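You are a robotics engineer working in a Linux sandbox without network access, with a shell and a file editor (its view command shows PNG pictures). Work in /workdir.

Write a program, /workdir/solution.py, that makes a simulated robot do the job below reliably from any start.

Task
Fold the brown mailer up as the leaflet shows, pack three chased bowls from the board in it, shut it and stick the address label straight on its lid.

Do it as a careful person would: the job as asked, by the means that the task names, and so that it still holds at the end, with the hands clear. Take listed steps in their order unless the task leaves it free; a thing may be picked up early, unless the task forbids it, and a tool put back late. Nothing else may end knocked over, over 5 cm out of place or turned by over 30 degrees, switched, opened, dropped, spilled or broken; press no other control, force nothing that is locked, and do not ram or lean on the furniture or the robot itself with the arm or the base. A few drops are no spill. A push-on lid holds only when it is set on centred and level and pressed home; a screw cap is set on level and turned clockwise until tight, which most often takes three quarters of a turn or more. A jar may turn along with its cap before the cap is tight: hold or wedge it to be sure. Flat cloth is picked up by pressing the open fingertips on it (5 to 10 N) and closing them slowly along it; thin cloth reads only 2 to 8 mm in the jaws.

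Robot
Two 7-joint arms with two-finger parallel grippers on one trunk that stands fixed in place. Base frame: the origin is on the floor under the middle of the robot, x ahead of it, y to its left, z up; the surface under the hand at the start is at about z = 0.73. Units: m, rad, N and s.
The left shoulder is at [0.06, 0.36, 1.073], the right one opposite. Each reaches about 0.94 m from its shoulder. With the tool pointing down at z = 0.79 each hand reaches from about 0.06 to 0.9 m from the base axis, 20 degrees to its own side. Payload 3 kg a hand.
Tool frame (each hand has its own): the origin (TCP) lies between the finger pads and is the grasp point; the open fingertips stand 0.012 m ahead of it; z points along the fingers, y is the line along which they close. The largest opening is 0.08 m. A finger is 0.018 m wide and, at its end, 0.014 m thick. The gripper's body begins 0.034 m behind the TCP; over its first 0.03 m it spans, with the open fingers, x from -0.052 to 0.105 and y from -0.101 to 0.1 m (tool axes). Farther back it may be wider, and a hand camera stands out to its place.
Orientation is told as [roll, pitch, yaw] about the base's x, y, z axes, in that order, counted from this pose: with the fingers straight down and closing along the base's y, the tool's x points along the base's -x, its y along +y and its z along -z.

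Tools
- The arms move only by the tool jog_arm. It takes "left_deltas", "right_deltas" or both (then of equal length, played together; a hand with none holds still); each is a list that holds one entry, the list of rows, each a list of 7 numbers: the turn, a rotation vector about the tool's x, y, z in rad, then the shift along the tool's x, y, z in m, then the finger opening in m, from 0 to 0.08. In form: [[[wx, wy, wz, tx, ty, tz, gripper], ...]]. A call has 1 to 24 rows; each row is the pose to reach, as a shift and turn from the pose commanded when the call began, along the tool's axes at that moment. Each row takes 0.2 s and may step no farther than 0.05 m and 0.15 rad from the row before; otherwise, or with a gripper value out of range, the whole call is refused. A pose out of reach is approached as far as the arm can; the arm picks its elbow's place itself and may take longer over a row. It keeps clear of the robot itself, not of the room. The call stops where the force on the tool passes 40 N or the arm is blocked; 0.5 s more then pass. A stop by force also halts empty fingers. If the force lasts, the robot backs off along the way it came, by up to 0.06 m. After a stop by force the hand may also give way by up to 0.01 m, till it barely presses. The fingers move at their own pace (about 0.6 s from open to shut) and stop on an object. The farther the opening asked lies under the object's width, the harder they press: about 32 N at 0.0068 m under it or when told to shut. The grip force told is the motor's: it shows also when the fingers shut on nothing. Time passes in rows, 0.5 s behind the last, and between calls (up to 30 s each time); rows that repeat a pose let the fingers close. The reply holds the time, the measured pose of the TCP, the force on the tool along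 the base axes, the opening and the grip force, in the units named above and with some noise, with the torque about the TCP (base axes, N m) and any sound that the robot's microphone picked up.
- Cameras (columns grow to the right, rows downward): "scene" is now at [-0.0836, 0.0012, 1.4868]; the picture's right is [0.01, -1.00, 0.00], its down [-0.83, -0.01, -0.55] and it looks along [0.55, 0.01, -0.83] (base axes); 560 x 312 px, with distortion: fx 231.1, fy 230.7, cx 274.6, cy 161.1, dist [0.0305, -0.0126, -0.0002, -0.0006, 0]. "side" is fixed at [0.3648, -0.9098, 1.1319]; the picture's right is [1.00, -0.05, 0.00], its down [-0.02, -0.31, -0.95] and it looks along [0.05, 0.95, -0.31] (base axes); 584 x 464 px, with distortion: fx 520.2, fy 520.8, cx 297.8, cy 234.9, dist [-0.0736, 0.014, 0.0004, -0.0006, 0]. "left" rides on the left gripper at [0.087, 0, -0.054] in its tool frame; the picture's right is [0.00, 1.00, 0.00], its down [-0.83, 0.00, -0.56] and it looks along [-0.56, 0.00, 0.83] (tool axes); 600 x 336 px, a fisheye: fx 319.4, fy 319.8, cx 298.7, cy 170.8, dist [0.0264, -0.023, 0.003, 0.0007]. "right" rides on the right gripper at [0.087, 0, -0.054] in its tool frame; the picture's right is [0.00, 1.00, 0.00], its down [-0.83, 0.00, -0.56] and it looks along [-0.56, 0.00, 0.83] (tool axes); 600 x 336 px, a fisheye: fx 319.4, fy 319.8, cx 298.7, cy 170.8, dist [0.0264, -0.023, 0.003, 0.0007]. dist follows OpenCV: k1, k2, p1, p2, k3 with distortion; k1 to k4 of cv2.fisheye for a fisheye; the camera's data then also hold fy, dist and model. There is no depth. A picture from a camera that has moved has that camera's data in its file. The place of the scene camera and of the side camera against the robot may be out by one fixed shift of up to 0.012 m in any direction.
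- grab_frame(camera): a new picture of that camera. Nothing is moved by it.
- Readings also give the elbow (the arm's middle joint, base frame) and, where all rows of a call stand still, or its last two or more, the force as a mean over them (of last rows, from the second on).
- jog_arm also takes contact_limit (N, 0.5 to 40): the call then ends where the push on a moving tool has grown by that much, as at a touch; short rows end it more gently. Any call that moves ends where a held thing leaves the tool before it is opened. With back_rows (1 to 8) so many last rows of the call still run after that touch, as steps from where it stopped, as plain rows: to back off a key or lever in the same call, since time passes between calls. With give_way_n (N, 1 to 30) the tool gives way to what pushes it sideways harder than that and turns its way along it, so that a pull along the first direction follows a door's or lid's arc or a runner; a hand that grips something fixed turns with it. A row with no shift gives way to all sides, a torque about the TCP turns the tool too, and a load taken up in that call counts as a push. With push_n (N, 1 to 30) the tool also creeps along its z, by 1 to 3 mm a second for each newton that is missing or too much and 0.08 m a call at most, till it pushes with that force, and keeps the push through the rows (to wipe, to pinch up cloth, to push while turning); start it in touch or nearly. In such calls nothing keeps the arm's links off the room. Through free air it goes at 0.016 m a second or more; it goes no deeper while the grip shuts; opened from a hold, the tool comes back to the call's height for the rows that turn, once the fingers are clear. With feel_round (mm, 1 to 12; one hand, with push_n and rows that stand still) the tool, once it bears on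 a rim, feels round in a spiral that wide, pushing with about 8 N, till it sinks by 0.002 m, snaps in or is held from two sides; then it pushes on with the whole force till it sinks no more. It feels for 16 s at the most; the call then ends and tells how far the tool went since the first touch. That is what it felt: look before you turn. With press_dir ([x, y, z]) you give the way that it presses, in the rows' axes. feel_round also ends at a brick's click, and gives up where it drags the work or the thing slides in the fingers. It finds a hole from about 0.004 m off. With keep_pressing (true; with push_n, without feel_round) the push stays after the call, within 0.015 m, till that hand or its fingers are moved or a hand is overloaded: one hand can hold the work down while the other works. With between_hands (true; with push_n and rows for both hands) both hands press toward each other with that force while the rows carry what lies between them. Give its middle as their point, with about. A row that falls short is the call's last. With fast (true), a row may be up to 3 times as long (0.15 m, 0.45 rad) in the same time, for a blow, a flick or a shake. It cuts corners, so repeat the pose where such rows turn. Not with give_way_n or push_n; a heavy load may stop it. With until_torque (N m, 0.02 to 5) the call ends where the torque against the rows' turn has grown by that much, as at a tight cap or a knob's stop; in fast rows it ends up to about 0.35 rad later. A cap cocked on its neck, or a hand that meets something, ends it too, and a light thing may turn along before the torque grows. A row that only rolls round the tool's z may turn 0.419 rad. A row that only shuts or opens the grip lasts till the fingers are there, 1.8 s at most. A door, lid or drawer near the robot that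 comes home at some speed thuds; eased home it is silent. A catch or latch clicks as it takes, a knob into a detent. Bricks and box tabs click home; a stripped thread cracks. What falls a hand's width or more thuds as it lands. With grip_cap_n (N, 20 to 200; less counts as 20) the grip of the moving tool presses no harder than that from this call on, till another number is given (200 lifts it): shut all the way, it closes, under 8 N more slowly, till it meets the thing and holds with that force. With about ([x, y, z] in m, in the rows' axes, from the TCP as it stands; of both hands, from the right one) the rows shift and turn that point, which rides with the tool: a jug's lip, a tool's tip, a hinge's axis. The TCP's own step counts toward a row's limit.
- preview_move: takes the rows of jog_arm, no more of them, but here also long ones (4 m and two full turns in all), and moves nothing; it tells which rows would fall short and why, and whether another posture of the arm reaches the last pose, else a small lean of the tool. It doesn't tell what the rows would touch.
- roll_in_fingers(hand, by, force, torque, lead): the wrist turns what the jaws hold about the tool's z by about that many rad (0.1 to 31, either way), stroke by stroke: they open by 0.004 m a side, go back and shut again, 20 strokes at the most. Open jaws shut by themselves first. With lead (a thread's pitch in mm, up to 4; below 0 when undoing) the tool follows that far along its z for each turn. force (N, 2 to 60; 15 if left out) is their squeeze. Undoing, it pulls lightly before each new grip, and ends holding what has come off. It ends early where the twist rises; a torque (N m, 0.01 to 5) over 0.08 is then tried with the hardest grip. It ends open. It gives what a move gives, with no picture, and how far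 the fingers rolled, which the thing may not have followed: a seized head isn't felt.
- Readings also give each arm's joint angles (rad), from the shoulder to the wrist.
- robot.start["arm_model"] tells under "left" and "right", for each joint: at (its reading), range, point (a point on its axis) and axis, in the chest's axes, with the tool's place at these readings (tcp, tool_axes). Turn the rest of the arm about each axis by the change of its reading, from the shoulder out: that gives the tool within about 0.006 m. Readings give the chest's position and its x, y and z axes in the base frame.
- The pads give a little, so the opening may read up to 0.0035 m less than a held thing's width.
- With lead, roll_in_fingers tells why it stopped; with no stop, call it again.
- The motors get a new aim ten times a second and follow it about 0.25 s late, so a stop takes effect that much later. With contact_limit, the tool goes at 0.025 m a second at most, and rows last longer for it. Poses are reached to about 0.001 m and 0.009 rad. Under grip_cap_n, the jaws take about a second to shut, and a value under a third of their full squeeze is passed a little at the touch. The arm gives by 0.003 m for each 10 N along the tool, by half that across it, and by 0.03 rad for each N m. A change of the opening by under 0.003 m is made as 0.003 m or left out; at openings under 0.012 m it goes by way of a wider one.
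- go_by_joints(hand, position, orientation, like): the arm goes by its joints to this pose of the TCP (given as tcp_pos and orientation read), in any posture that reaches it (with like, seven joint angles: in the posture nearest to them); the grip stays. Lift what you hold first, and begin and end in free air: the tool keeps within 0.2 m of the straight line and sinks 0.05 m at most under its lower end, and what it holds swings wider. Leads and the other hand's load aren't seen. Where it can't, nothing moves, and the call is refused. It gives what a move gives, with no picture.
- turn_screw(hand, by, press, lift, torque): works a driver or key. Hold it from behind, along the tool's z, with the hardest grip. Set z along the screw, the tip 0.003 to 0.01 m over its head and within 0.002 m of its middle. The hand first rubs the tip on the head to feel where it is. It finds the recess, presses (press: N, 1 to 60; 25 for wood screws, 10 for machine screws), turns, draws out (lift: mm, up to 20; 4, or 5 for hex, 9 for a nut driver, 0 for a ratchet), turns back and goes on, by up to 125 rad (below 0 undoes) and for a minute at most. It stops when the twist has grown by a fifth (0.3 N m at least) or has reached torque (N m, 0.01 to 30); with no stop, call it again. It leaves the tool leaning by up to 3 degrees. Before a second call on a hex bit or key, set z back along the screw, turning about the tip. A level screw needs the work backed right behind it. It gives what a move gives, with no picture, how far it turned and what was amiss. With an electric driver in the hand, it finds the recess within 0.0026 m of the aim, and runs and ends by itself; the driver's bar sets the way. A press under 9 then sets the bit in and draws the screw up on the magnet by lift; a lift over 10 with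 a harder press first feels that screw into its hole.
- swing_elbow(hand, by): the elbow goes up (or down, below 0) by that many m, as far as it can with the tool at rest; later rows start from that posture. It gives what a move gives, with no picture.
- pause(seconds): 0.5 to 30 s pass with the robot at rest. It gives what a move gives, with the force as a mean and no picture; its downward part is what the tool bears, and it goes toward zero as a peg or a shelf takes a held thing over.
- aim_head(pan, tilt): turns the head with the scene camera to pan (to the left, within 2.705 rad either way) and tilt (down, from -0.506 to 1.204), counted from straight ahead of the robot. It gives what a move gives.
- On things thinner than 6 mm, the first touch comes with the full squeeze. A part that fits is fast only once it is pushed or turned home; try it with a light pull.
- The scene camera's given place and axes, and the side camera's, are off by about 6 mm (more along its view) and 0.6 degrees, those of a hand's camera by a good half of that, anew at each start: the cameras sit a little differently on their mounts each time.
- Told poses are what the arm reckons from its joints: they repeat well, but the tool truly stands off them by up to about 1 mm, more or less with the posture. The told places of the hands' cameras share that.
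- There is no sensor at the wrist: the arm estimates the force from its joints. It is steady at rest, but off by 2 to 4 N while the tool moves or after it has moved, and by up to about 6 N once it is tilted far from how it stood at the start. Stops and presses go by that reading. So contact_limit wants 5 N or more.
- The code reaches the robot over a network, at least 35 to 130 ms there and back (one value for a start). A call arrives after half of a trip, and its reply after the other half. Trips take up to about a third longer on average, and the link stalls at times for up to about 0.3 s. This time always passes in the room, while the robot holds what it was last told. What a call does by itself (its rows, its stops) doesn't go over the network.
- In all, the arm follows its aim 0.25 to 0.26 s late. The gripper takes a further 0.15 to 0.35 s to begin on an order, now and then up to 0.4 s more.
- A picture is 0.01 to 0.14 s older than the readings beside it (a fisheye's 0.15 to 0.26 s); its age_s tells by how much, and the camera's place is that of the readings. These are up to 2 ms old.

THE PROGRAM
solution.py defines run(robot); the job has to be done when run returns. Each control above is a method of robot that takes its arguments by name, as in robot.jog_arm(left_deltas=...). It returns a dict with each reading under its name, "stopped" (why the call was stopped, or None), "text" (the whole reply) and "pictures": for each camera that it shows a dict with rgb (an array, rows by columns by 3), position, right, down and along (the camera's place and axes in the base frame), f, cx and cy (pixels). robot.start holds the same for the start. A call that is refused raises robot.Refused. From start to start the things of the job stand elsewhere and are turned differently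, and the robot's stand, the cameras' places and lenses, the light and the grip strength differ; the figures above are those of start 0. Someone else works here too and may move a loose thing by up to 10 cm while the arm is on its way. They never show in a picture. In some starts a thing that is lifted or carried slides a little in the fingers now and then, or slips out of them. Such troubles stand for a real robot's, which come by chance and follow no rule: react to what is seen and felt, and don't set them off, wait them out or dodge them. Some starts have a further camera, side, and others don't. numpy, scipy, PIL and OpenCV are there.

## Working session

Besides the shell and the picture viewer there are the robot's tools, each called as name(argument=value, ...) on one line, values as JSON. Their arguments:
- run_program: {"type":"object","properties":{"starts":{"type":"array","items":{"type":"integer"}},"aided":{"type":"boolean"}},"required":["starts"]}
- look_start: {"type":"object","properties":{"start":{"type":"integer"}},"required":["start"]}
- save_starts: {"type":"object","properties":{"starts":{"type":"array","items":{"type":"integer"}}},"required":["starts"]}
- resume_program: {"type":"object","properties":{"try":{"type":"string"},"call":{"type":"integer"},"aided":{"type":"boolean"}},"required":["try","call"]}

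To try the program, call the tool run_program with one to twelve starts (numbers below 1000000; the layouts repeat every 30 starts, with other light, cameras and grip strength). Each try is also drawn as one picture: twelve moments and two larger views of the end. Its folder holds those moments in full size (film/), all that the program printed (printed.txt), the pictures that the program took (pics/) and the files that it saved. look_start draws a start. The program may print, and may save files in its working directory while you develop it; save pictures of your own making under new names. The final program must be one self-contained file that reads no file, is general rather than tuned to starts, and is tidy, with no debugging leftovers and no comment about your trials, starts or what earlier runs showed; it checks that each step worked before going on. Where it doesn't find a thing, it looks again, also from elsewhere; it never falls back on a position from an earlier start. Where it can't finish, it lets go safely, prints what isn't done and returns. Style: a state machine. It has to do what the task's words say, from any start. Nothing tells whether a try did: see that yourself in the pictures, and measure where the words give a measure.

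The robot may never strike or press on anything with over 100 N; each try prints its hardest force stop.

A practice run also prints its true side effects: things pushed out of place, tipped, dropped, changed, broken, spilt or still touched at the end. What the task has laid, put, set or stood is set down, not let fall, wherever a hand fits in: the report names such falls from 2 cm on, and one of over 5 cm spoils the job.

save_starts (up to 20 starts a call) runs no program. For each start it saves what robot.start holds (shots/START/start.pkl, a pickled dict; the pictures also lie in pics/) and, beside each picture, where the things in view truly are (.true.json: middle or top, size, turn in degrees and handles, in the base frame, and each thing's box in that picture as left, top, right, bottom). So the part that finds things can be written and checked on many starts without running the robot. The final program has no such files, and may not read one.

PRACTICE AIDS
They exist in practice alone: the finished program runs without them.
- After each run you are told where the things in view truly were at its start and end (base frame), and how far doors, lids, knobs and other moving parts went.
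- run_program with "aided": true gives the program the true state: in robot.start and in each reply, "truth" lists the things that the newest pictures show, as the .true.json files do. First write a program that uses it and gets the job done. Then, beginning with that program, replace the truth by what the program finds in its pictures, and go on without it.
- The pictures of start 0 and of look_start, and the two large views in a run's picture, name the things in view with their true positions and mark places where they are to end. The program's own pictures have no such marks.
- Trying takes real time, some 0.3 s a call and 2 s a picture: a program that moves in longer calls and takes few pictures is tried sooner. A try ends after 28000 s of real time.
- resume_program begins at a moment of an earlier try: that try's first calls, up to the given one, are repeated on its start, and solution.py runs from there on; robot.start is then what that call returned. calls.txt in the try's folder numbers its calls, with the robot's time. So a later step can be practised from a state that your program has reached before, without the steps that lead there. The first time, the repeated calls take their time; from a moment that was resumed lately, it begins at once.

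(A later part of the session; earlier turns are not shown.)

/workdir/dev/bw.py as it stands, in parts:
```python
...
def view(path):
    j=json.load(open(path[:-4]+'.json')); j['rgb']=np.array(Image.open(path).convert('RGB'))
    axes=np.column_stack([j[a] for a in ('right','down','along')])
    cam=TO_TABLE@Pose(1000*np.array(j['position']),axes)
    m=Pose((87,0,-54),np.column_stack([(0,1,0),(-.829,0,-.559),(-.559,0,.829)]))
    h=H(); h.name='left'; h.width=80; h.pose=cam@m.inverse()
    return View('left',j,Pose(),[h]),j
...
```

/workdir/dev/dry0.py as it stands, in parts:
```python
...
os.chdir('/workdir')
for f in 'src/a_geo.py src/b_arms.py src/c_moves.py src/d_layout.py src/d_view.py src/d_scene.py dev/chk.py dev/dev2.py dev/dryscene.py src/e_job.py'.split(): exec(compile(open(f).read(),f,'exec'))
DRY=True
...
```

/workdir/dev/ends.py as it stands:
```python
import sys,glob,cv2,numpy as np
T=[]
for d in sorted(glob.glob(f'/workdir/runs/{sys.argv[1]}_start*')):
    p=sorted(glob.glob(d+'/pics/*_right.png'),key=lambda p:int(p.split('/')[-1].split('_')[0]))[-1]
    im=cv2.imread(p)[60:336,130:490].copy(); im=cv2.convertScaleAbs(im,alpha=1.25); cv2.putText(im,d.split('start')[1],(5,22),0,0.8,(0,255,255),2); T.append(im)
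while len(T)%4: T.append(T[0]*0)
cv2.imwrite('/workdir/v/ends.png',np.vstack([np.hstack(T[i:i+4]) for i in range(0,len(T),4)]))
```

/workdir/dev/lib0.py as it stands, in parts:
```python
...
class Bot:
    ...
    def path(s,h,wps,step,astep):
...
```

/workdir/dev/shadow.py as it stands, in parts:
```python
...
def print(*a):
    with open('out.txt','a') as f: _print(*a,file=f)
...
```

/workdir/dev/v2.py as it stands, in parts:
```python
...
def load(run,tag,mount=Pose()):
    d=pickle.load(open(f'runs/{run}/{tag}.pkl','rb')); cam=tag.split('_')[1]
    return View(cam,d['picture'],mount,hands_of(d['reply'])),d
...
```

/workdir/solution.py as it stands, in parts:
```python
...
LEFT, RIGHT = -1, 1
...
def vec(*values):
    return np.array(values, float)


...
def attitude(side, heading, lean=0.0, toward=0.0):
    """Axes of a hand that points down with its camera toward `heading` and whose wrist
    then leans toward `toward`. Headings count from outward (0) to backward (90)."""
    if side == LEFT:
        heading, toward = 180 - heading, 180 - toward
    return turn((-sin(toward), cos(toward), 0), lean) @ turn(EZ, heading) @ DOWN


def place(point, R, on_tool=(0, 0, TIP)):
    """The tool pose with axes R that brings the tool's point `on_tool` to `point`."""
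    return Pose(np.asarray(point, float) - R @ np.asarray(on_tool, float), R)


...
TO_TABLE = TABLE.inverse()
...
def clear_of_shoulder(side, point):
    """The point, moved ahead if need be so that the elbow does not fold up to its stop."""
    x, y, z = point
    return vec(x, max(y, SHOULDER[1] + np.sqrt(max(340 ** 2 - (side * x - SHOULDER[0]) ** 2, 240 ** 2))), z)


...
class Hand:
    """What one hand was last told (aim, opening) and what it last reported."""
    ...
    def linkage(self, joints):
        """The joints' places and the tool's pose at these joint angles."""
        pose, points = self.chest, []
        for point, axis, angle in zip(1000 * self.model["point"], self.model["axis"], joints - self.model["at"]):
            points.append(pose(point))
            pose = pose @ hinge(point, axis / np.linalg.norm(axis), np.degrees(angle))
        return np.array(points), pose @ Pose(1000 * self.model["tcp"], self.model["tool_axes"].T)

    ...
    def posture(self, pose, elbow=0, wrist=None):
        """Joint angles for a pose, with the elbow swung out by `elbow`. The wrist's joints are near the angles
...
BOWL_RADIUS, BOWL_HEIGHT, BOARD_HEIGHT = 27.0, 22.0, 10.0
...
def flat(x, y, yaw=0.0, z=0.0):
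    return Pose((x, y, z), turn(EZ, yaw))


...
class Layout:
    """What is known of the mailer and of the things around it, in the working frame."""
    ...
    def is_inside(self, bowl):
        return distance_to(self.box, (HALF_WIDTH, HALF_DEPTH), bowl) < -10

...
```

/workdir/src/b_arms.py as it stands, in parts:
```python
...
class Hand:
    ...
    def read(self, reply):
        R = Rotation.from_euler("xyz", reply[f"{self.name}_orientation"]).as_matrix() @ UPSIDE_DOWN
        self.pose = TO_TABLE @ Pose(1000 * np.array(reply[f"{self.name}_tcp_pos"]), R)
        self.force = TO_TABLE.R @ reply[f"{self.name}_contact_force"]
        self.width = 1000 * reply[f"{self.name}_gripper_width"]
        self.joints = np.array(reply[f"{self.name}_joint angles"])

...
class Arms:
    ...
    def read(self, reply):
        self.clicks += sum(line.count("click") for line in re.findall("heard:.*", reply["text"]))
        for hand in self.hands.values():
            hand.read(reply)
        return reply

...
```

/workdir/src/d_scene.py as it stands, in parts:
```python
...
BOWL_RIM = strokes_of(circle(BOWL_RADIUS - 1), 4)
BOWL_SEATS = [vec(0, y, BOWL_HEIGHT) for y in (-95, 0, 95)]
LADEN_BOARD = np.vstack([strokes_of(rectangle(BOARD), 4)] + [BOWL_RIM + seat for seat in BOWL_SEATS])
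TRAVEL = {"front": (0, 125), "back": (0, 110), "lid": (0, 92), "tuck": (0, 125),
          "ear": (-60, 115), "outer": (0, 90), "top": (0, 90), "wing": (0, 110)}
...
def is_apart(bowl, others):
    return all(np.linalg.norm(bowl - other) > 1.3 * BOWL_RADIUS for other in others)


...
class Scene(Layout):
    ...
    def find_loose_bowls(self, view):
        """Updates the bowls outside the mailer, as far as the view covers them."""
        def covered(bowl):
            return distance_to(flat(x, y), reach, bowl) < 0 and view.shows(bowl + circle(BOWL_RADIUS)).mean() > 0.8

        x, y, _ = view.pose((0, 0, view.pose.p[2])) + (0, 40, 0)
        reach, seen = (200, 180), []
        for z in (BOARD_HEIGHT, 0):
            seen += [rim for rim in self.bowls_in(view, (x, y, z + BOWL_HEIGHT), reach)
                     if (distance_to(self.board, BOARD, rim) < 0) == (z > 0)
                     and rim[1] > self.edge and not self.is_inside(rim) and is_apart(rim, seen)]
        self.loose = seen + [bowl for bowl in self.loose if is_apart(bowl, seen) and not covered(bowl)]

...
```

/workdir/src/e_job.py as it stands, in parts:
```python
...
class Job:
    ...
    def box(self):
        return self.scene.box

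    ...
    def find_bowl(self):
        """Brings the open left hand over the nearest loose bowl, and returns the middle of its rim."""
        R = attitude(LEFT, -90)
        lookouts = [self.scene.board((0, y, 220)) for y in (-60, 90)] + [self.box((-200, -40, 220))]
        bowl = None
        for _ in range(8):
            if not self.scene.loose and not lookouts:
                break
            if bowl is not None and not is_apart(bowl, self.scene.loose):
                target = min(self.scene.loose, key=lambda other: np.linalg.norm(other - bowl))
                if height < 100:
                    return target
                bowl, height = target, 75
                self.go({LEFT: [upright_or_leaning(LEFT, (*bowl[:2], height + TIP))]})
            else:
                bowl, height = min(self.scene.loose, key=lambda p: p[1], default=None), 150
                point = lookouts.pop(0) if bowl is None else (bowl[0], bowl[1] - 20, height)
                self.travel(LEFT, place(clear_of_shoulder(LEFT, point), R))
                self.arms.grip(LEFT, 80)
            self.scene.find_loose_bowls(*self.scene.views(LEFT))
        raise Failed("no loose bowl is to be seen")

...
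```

```bash
cd /workdir && python3 - <<'E'
def sub(path,a,b):
    s=open(path).read(); assert s.count(a)==1,(a,s.count(a)); open(path,'w').write(s.replace(a,b))
sub('src/d_scene.py','''                     and rim[1] > self.edge and not self.is_inside(rim) and is_apart(rim, seen)]''',
'''                     and self.edge < rim[1] < self.board.p[1] + FARTHEST_BOWL
                     and not self.is_inside(rim) and is_apart(rim, seen)]''')
sub('src/d_scene.py','''BOWL_SEATS = [vec(0, y, BOWL_HEIGHT) for y in (-95, 0, 95)]
''','''BOWL_SEATS = [vec(0, y, BOWL_HEIGHT) for y in (-95, 0, 95)]
FARTHEST_BOWL = 200.0                           # behind the board's middle; farther back stands the leaflet
''')
sub('src/e_job.py','''        lookouts = [self.scene.board((0, y, 220)) for y in (-60, 90)] + [self.box((-200, -40, 220))]
        bowl = None
        for _ in range(8):''','''        lookouts = [self.scene.board((0, -60, 220)), self.box((-200, -40, 220)),
                    self.scene.board((0, -170, 220)), self.scene.board((0, 60, 220))]
        bowl = None
        for _ in range(12):''')
E
dev/final && python3 -c "import solution" && diff dev/final_v2.py solution.py; python3 - <<'E'
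import sys; sys.path.insert(0,'/workdir'); sys.path.insert(0,'/workdir/dev')
from bw import *
class Sc(Scene):
    def __init__(s): Layout.__init__(s)
for n in (434,439,443,447,457,470,412):
    s=Sc(); s.board=flat(-298,696,-12); s.box=flat(2,531,0); s.edge=465; s.loose=[]
    s.find_loose_bowls(view(f'runs/119_start159/pics/{n}_left.png')[0]); print(n,np.round(s.loose))
# lookouts reachable on every layout?
import pickle,glob,json
E
sed -n 60,135p src/b_arms.py
```

```text
921a922
> FARTHEST_BOWL = 200.0                           # behind the board's middle; farther back stands the leaflet
1110c1111,1112
<                      and rim[1] > self.edge and not self.is_inside(rim) and is_apart(rim, seen)]
---
>                      and self.edge < rim[1] < self.board.p[1] + FARTHEST_BOWL
>                      and not self.is_inside(rim) and is_apart(rim, seen)]
1697c1699,1700
<         lookouts = [self.scene.board((0, y, 220)) for y in (-60, 90)] + [self.box((-200, -40, 220))]
---
>         lookouts = [self.scene.board((0, -60, 220)), self.box((-200, -40, 220)),
>                     self.scene.board((0, -170, 220)), self.scene.board((0, 60, 220))]
1699c1702
<         for _ in range(8):
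---
>         for _ in range(12):
434 []
439 []
443 []
447 []
457 []
470 []
412 [[-281.  784.   32.]]
    def __init__(self, side, start):
        self.side, self.name = side, HAND[side]
        self.model = {key: np.array(value) for key, value in start["arm_model"][self.name].items()
                      if key in ("at", "range", "point", "axis", "tcp", "tool_axes")}
        self.chest = TO_TABLE @ Pose(1000 * np.array(start["chest position"]))
        self.limits = self.model["range"].T + [[0.12], [-0.12]]
        self.read(start)
        self.aim, self.opening, self.grips = self.pose, min(self.width, 80.0), False

    def read(self, reply):
        R = Rotation.from_euler("xyz", reply[f"{self.name}_orientation"]).as_matrix() @ UPSIDE_DOWN
        self.pose = TO_TABLE @ Pose(1000 * np.array(reply[f"{self.name}_tcp_pos"]), R)
        self.force = TO_TABLE.R @ reply[f"{self.name}_contact_force"]
        self.width = 1000 * reply[f"{self.name}_gripper_width"]
        self.joints = np.array(reply[f"{self.name}_joint angles"])

    def linkage(self, joints):
        """The joints' places and the tool's pose at these joint angles."""
        pose, points = self.chest, []
        for point, axis, angle in zip(1000 * self.model["point"], self.model["axis"], joints - self.model["at"]):
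            points.append(pose(point))
            pose = pose @ hinge(point, axis / np.linalg.norm(axis), np.degrees(angle))
        return np.array(points), pose @ Pose(1000 * self.model["tcp"], self.model["tool_axes"].T)

    def swivel(self, joints):
        """How far the elbow is swung outward about the line from shoulder to wrist."""
        shoulder, elbow, wrist = self.linkage(joints)[0][1::2]
        level = np.cross(wrist - shoulder, EZ)
        up = np.cross(level, wrist - shoulder) / np.linalg.norm(wrist - shoulder)
        return np.degrees(np.arctan2(self.side * level @ (elbow - shoulder), up @ (elbow - shoulder)))

    def solve(self, pose, joints, misposture):
        """Joint angles near `joints` that put the tool at `pose` and keep `misposture` small."""
        def misfit(joints):
            tool = self.linkage(joints)[1]
            twist = Rotation.from_matrix(tool.R @ pose.R.T).as_rotvec()
            return np.hstack([tool.p - pose.p, 300 * twist, misposture(joints)])

        return optimize.least_squares(misfit, np.clip(joints, *self.limits), bounds=self.limits, ftol=1e-4).x

    def posture(self, pose, elbow=0, wrist=None):
        """Joint angles for a pose, with the elbow swung out by `elbow`. The wrist's joints are near the angles
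        given, or else where they come to as the tool leans over from upright."""
        def in_upright_plane(joints):
            return 2 * joints[UPPER_ARM]

        lean, heading = lean_and_heading(self.side, pose.R)
        upright = place(pose(WRIST), attitude(self.side, heading), WRIST)
        bearing = np.arctan2(SHOULDER[0] - self.side * upright.p[0], upright.p[1] - SHOULDER[1])
        if wrist:
            return self.solve(pose, [bearing, 0.3, 0, 2.4, *wrist], in_upright_plane)
        joints = self.solve(upright, [bearing, 0.2, 0, 2.2, 0, 0.9, bearing - np.radians(heading + 90)], in_upright_plane)
        shares = steps(0, 1, 12 / max(abs(elbow), np.degrees(np.linalg.norm(lean)), 1))
        for share, tilted in zip(shares, between(self.side, upright, pose, shares)):
            def swung_out(joints):
                return 0.05 * (self.swivel(joints) - share * elbow)

            joints = self.solve(place(pose(WRIST), tilted.R, WRIST), joints, swung_out if elbow else in_upright_plane)
        return joints

    def route(self, first, last, splits=3):
        """Postures up to `last` that keep the tool near the straight line from where `first` has it."""
        joints = (first + last) / 2
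        middle = between(self.side, self.linkage(first)[1], self.linkage(last)[1], [0.5])[0]
        stray = self.linkage(joints)[1]
        if not splits or np.linalg.norm(stray.p - middle.p) + turn_size(stray, middle) < STRAY:
            return [last]
        joints = self.solve(middle, joints, lambda other: 3 * (other - joints))
        return self.route(first, joints, splits - 1) + self.route(joints, last, splits - 1)

    def row(self, pose, opening):
        step = self.aim.inverse() @ pose
        return [*map(float, Rotation.from_matrix(step.R).as_rotvec()), *map(float, step.p / 1000), opening / 1000]


class Arms:
```

run_program(starts=[159])

```text
start 159: the program ran to its end; ended at 1043 s after 547 calls; force stops 0; side effects: none; picture: runs/120_start159/film.png
truly, at the start (base frame, m): brown mailer middle [0.589, -0.006, 0.731], turned -111.0 degrees; chased bowl middle [0.603, 0.317, 0.751], turned -102.0 degrees; brown mailer inside top [0.593, -0.007, 0.733], turned -111.0 degrees; chased bowl middle [0.789, 0.278, 0.751], turned -102.0 degrees; chased bowl middle [0.696, 0.298, 0.751], turned -102.0 degrees; address label middle [0.67, -0.384, 0.805], turned -113.0 degrees; brown mailer right inner wall middle [0.521, -0.183, 0.731], turned to 0.0 degrees (shut 90.0, open 0.0); brown mailer right wall top middle [0.532, -0.155, 0.731], turned to 0.0 degrees (shut 90.0, open 0.0); brown mailer right outer wall middle [0.543, -0.127, 0.731], turned to -0.0 degrees (shut 90.0, open 0.0); brown mailer right front ear middle [0.465, -0.093, 0.731], turned to -0.0 degrees (shut 90.0, open 0.0); brown mailer right back ear middle [0.623, -0.153, 0.731], turned to 0.0 degrees (shut 90.0, open 0.0); brown mailer left front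 ear middle [0.555, 0.142, 0.731], turned to -0.0 degrees (shut 90.0, open 0.0); brown mailer right lid wing middle [0.709, -0.171, 0.731], turned to 0.0 degrees (shut 90.0, open 0.0); brown mailer front wall middle [0.509, 0.024, 0.731], turned to 0.0 degrees (shut 90.0, open 0.0); brown mailer back wall middle [0.669, -0.036, 0.731], turned to -0.0 degrees (shut 90.0, open 0.0); brown mailer left inner wall middle [0.656, 0.171, 0.731], turned to 0.0 degrees (shut 90.0, open 0.0)
truly, at the end (base frame, m): brown mailer middle [0.539, 0.001, 0.731], turned -87.0 degrees; chased bowl middle [0.567, -0.044, 0.744], turned -90.0 degrees; brown mailer inside top [0.543, 0.001, 0.733], turned -87.0 degrees; chased bowl middle [0.565, 0.053, 0.744], turned -115.0 degrees; chased bowl middle [0.531, 0.004, 0.744], turned -101.0 degrees; address label middle [0.541, -0.023, 0.784], turned -88.0 degrees; brown mailer left wall top middle [0.534, 0.101, 0.785], turned to 84.5 degrees (shut 90.0, open 0.0); brown mailer right wall top middle [0.544, -0.099, 0.785], turned to 88.7 degrees (shut 90.0, open 0.0); brown mailer left front ear middle [0.501, 0.099, 0.757], turned to 89.5 degrees (shut 90.0, open 0.0); brown mailer right front ear middle [0.511, -0.101, 0.757], turned to 89.5 degrees (shut 90.0, open 0.0); brown mailer left lid wing middle [0.535, 0.093, 0.763], turned to 88.8 degrees (shut 90.0, open 0.0); brown mailer left outer wall middle [0.534, 0.104, 0.758], turned to 89.5 degrees (shut 90.0, open 0.0); brown mailer left inner wall middle [0.535, 0.097, 0.759], turned to 94.7 degrees (shut 90.0, open 0.0); brown mailer right lid wing middle [0.544, -0.092, 0.763], turned to 88.8 degrees (shut 90.0, open 0.0); brown mailer right outer wall middle [0.544, -0.103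, 0.758], turned to 89.5 degrees (shut 90.0, open 0.0); brown mailer right inner wall middle [0.544, -0.096, 0.759], turned to 90.5 degrees (shut 90.0, open 0.0)
truly, parts that move: brown mailer right inner wall turns from 90 (shut) to 0 (open) degrees: 0 at the start, 0 to 105.7 on the way, 90.5 at the end; brown mailer right wall top turns from 90 (shut) to 0 (open) degrees: 0 at the start, 0 to 99.2 on the way, 88.7 at the end; brown mailer right outer wall turns from 90 (shut) to 0 (open) degrees: -0 at the start, -0 to 90.5 on the way, 89.5 at the end; brown mailer right front ear turns from 90 (shut) to 0 (open) degrees: -0 at the start, -64.1 to 143.3 on the way, 89.5 at the end; brown mailer right back ear turns from 90 (shut) to 0 (open) degrees: 0 at the start, -31.2 to 136.5 on the way, 89.5 at the end; brown mailer left front ear turns from 90 (shut) to 0 (open) degrees: -0 at the start, -64.1 to 144.8 on the way, 89.5 at the end; brown mailer right lid wing turns from 90 (shut) to 0 (open) degrees: 0 at the start, -0.3 to 152.3 on the way, 88.8 at the end; brown mailer front wall turns from 90 (shut) to 0 (open) degrees: 0 at the start, 0 to 158.1 on the way, 89.4 at the end
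find the things, attempt 1
lift the front wall, attempt 1
crease the front wall, attempt 1
start the back crease, attempt 1
lift the back wall, attempt 1
crease the back wall, attempt 1
fold the left ears in, attempt 1
raise the left side, attempt 1
roll the left side in, attempt 1
fold the right ears in, attempt 1
raise the right side, attempt 1
roll the right side in, attempt 1
pack the bowls, attempt 1
fold the tuck flap, attempt 1
fold the left wing, attempt 1
fold the right wing, attempt 1
bend the lid forward, attempt 1
shut the lid, attempt 1
stick the label on, attempt 1
```

```bash
cd /workdir && cmp solution.py runs/120_start159/solution.py && echo same && cp solution.py dev/final_v3.py; ls -ld --time-style=full-iso runs/120_start159/* runs/119_start141/solution.py runs/119_start141/film.png runs/119_start171/film.png runs/117_start130/solution.py runs/117_start130/film.png | cut -c24-; ls -l --time-style=full-iso runs/120_start159/pics | sed -n '2p;$p'; ls -d runs/12*; python3 dev/ends.py 120
```

```text
same
t 1406502 1970-01-01 00:00:00.000000000 +0000 runs/117_start130/film.png
t   93457 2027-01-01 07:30:24.364760673 +0000 runs/117_start130/solution.py
t 1378415 1970-01-01 00:00:00.000000000 +0000 runs/119_start141/film.png
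t   93537 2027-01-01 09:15:14.051532853 +0000 runs/119_start141/solution.py
t 1434394 1970-01-01 00:00:00.000000000 +0000 runs/119_start171/film.png
t   11403 1970-01-01 00:00:00.000000000 +0000 runs/120_start159/calls.txt
t    4096 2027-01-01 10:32:45.459565175 +0000 runs/120_start159/film
t 1376567 1970-01-01 00:00:00.000000000 +0000 runs/120_start159/film.png
t    4096 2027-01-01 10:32:24.414138320 +0000 runs/120_start159/pics
t     586 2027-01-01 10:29:45.207556558 +0000 runs/120_start159/printed.txt
t   93768 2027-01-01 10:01:05.127439429 +0000 runs/120_start159/solution.py
-rw-r--r-- 1 agent agent    267 1970-01-01 00:00:00.000000000 +0000 000_left.json
-rw-r--r-- 1 agent agent 250027 1970-01-01 00:00:00.000000000 +0000 601_left.png
runs/120_start159
```

```bash
cd /workdir && cat > dev/lk.py <<'E'
import sys,pickle,glob,json,re
sys.path.insert(0,'/workdir')
from solution import *
worst=0; far=-1e9; n=0
for k in range(30):
    start=pickle.load(open(f'shots/{k}/start.pkl','rb'))
    things=[]
    for f in glob.glob(f'shots/{k}/**/*.true.json',recursive=True):
        j=json.load(open(f)); things+= j if isinstance(j,list) else next(v for v in j.values() if isinstance(v,list))
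    def mid(t): return TO_TABLE(1000*np.array(t['middle']))
    bowls=[mid(t) for t in things if 'bowl' in t.get('name','') and 'middle' in t]
    boards=[t for t in things if t.get('name')=='board']
    if not boards or not bowls: print(k,'no truth'); continue
    b=mid(boards[0]); u=max(bowls,key=lambda p:np.linalg.norm((p-b)[:2]))-b; u[2]=0; u/=np.linalg.norm(u); u*=np.sign(u[1])
    far=max(far,max(p[1] for p in bowls)-b[1]); hand=Hand(LEFT,start); n+=1
    for y in (-60,-170,60):
        p=b+y*u; p[2]=220
        pose=place(clear_of_shoulder(LEFT,p),attitude(LEFT,-90))
        worst=max(worst,np.linalg.norm(hand.linkage(hand.posture(pose))[1].p-pose.p))
print(n,'layouts; worst lookout miss mm',round(worst,2),'; farthest bowl behind board middle mm',round(far))
E
timeout 90 python3 dev/lk.py; grep -nE "open\(|pickle|truth|start [0-9]|debug|TODO" solution.py; tail -12 solution.py; python3 -c "import solution"
```

```text
0 no truth
1 no truth
2 no truth
3 no truth
4 no truth
5 no truth
6 no truth
7 no truth
8 no truth
9 no truth
10 no truth
11 no truth
12 no truth
13 no truth
14 no truth
15 no truth
16 no truth
17 no truth
18 no truth
19 no truth
20 no truth
21 no truth
22 no truth
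23 no truth
24 no truth
25 no truth
26 no truth
27 no truth
28 no truth
29 no truth
0 layouts; worst lookout miss mm 0 ; farthest bowl behind board middle mm -1000000000
        def tip(x, y, z):
            return label @ place((x, y, z), attitude(RIGHT, -90))

        spots = [(x, y) for y in (30, 10, -10, -30) for x in (-15, 15)]
        self.travel(RIGHT, tip(*spots[0], 60))
        self.go({RIGHT: [0, tip(*spots[0], 12)]}, 15)
        self.work({RIGHT: [tip(*spot, z) for spot in spots for z in (8, 3, 1, -1, -3, -5, -5, 8)]}, 5)
        self.go({RIGHT: [tip(*spots[-1], 60)]}, 20)


def run(robot):
    Job(robot).run()
```

View /workdir/v/ends.png

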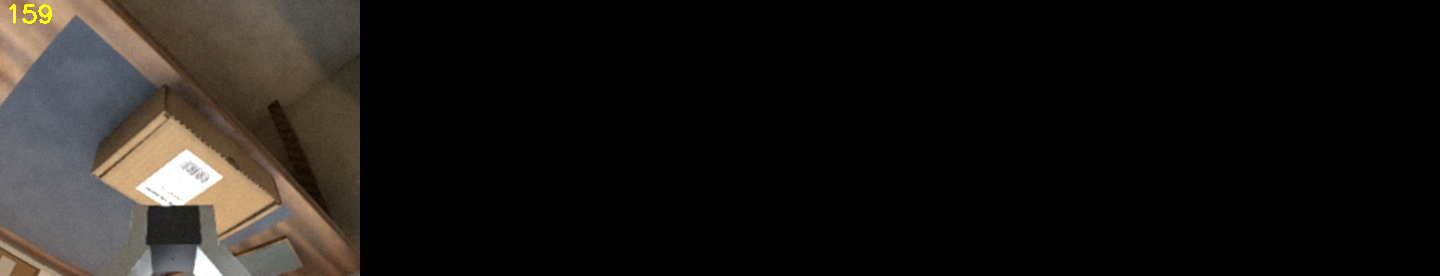

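```bash
cd /workdir && f=$(ls shots/0/pics/*scene*.true.json shots/0/*scene*.true.json 2>/dev/null | head -1); echo $f; head -c 500 $f; echo; python3 - <<'E'
s=open('dev/lk.py').read()
s=s.replace("    def mid(t):","    for t in things: t['name']=next((v for v in t.values() if isinstance(v,str)),'')\n    def mid(t):")
open('dev/lk.py','w').write(s)
E
timeout 90 python3 dev/lk.py | tail -5; cat dev/truth.py | head -20
```

```text
shots/0/pics/000_scene.true.json
{"time_s": 0.0, "things": [{"name": "brown mailer", "centre": [0.393, 0.005, 0.731], "size": [0.206, 0.118, 0.003], "yaw": -53.0, "tilt": 0, "foot_top_z": [0.73, 0.733], "box": [247, 142, 308, 191]}, {"name": "chased bowl", "centre": [0.536, 0.386, 0.751], "size": [0.054, 0.054, 0.022], "yaw": -75.0, "tilt": 0, "foot_top_z": [0.74, 0.762], "box": [177, 125, 191, 137]}, {"name": "brown mailer inside", "top": [0.396, 0.008, 0.733], "size": [0.162, 0.091], "yaw": -53.0}, {"name": "chased bowl", "ce
26 no truth
27 no truth
28 no truth
29 no truth
0 layouts; worst lookout miss mm 0 ; farthest bowl behind board middle mm -1000000000

# ---- dev: the scene from the truth
EDGES={(-1,546):416.5}
def tpose(t):
    p=TO_TABLE(1000*np.array(t['centre'])); return flat(p[0],p[1],t['yaw']+90,p[2])
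class Scene(Layout):
    def __init__(s,arms):
        super().__init__(); s.arms=arms; s.robot=arms.robot; s.n=0; s.truth={}; s.note(s.robot.start)
    def note(s,r):
        o=[]
        for t in r.get('truth') or []:
            s.truth[t['name']]=t; n=t['name']
            if 'now' in t and n.startswith('brown'):
                k=TN[n[13:]]
                if abs(t['now']-s.angles[k])>2.5 or (k in('front','back','lid') and t['now']>1): o.append(short(n)+'=%.0f'%t['now'])
                s.angles[k]=t['now']
            elif n=='brown mailer':
                B=tpose(t); B.p[2]=0; d=s.box.inverse()@B; s.box=B; o.append(f"M={B.p[0]:.0f},{B.p[1]:.0f},y{yaw_of(B):.0f} d={d.p[0]:.0f},{d.p[1]:.0f},{yaw_of(d):.0f}"+(f" t{t['tilt']}" if t['tilt'] else ''))
            elif n=='board': s.board=tpose(t)
            elif n=='address label' and not s.surveyed: s.label=tpose(t); s.feeder=s.label@Pose((0,43,0))
```

```bash
cd /workdir && sed -i "s/t\['middle'\]/t['centre']/; s/'middle' in t/'centre' in t/" dev/lk.py && timeout 90 python3 dev/lk.py | tail -5; cmp solution.py runs/120_start159/solution.py && echo "solution.py = last run"
```

```text
17 no truth
21 no truth
25 no truth
27 no truth
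22 layouts; worst lookout miss mm 0.0 ; farthest bowl behind board middle mm 95
solution.py = last run
```

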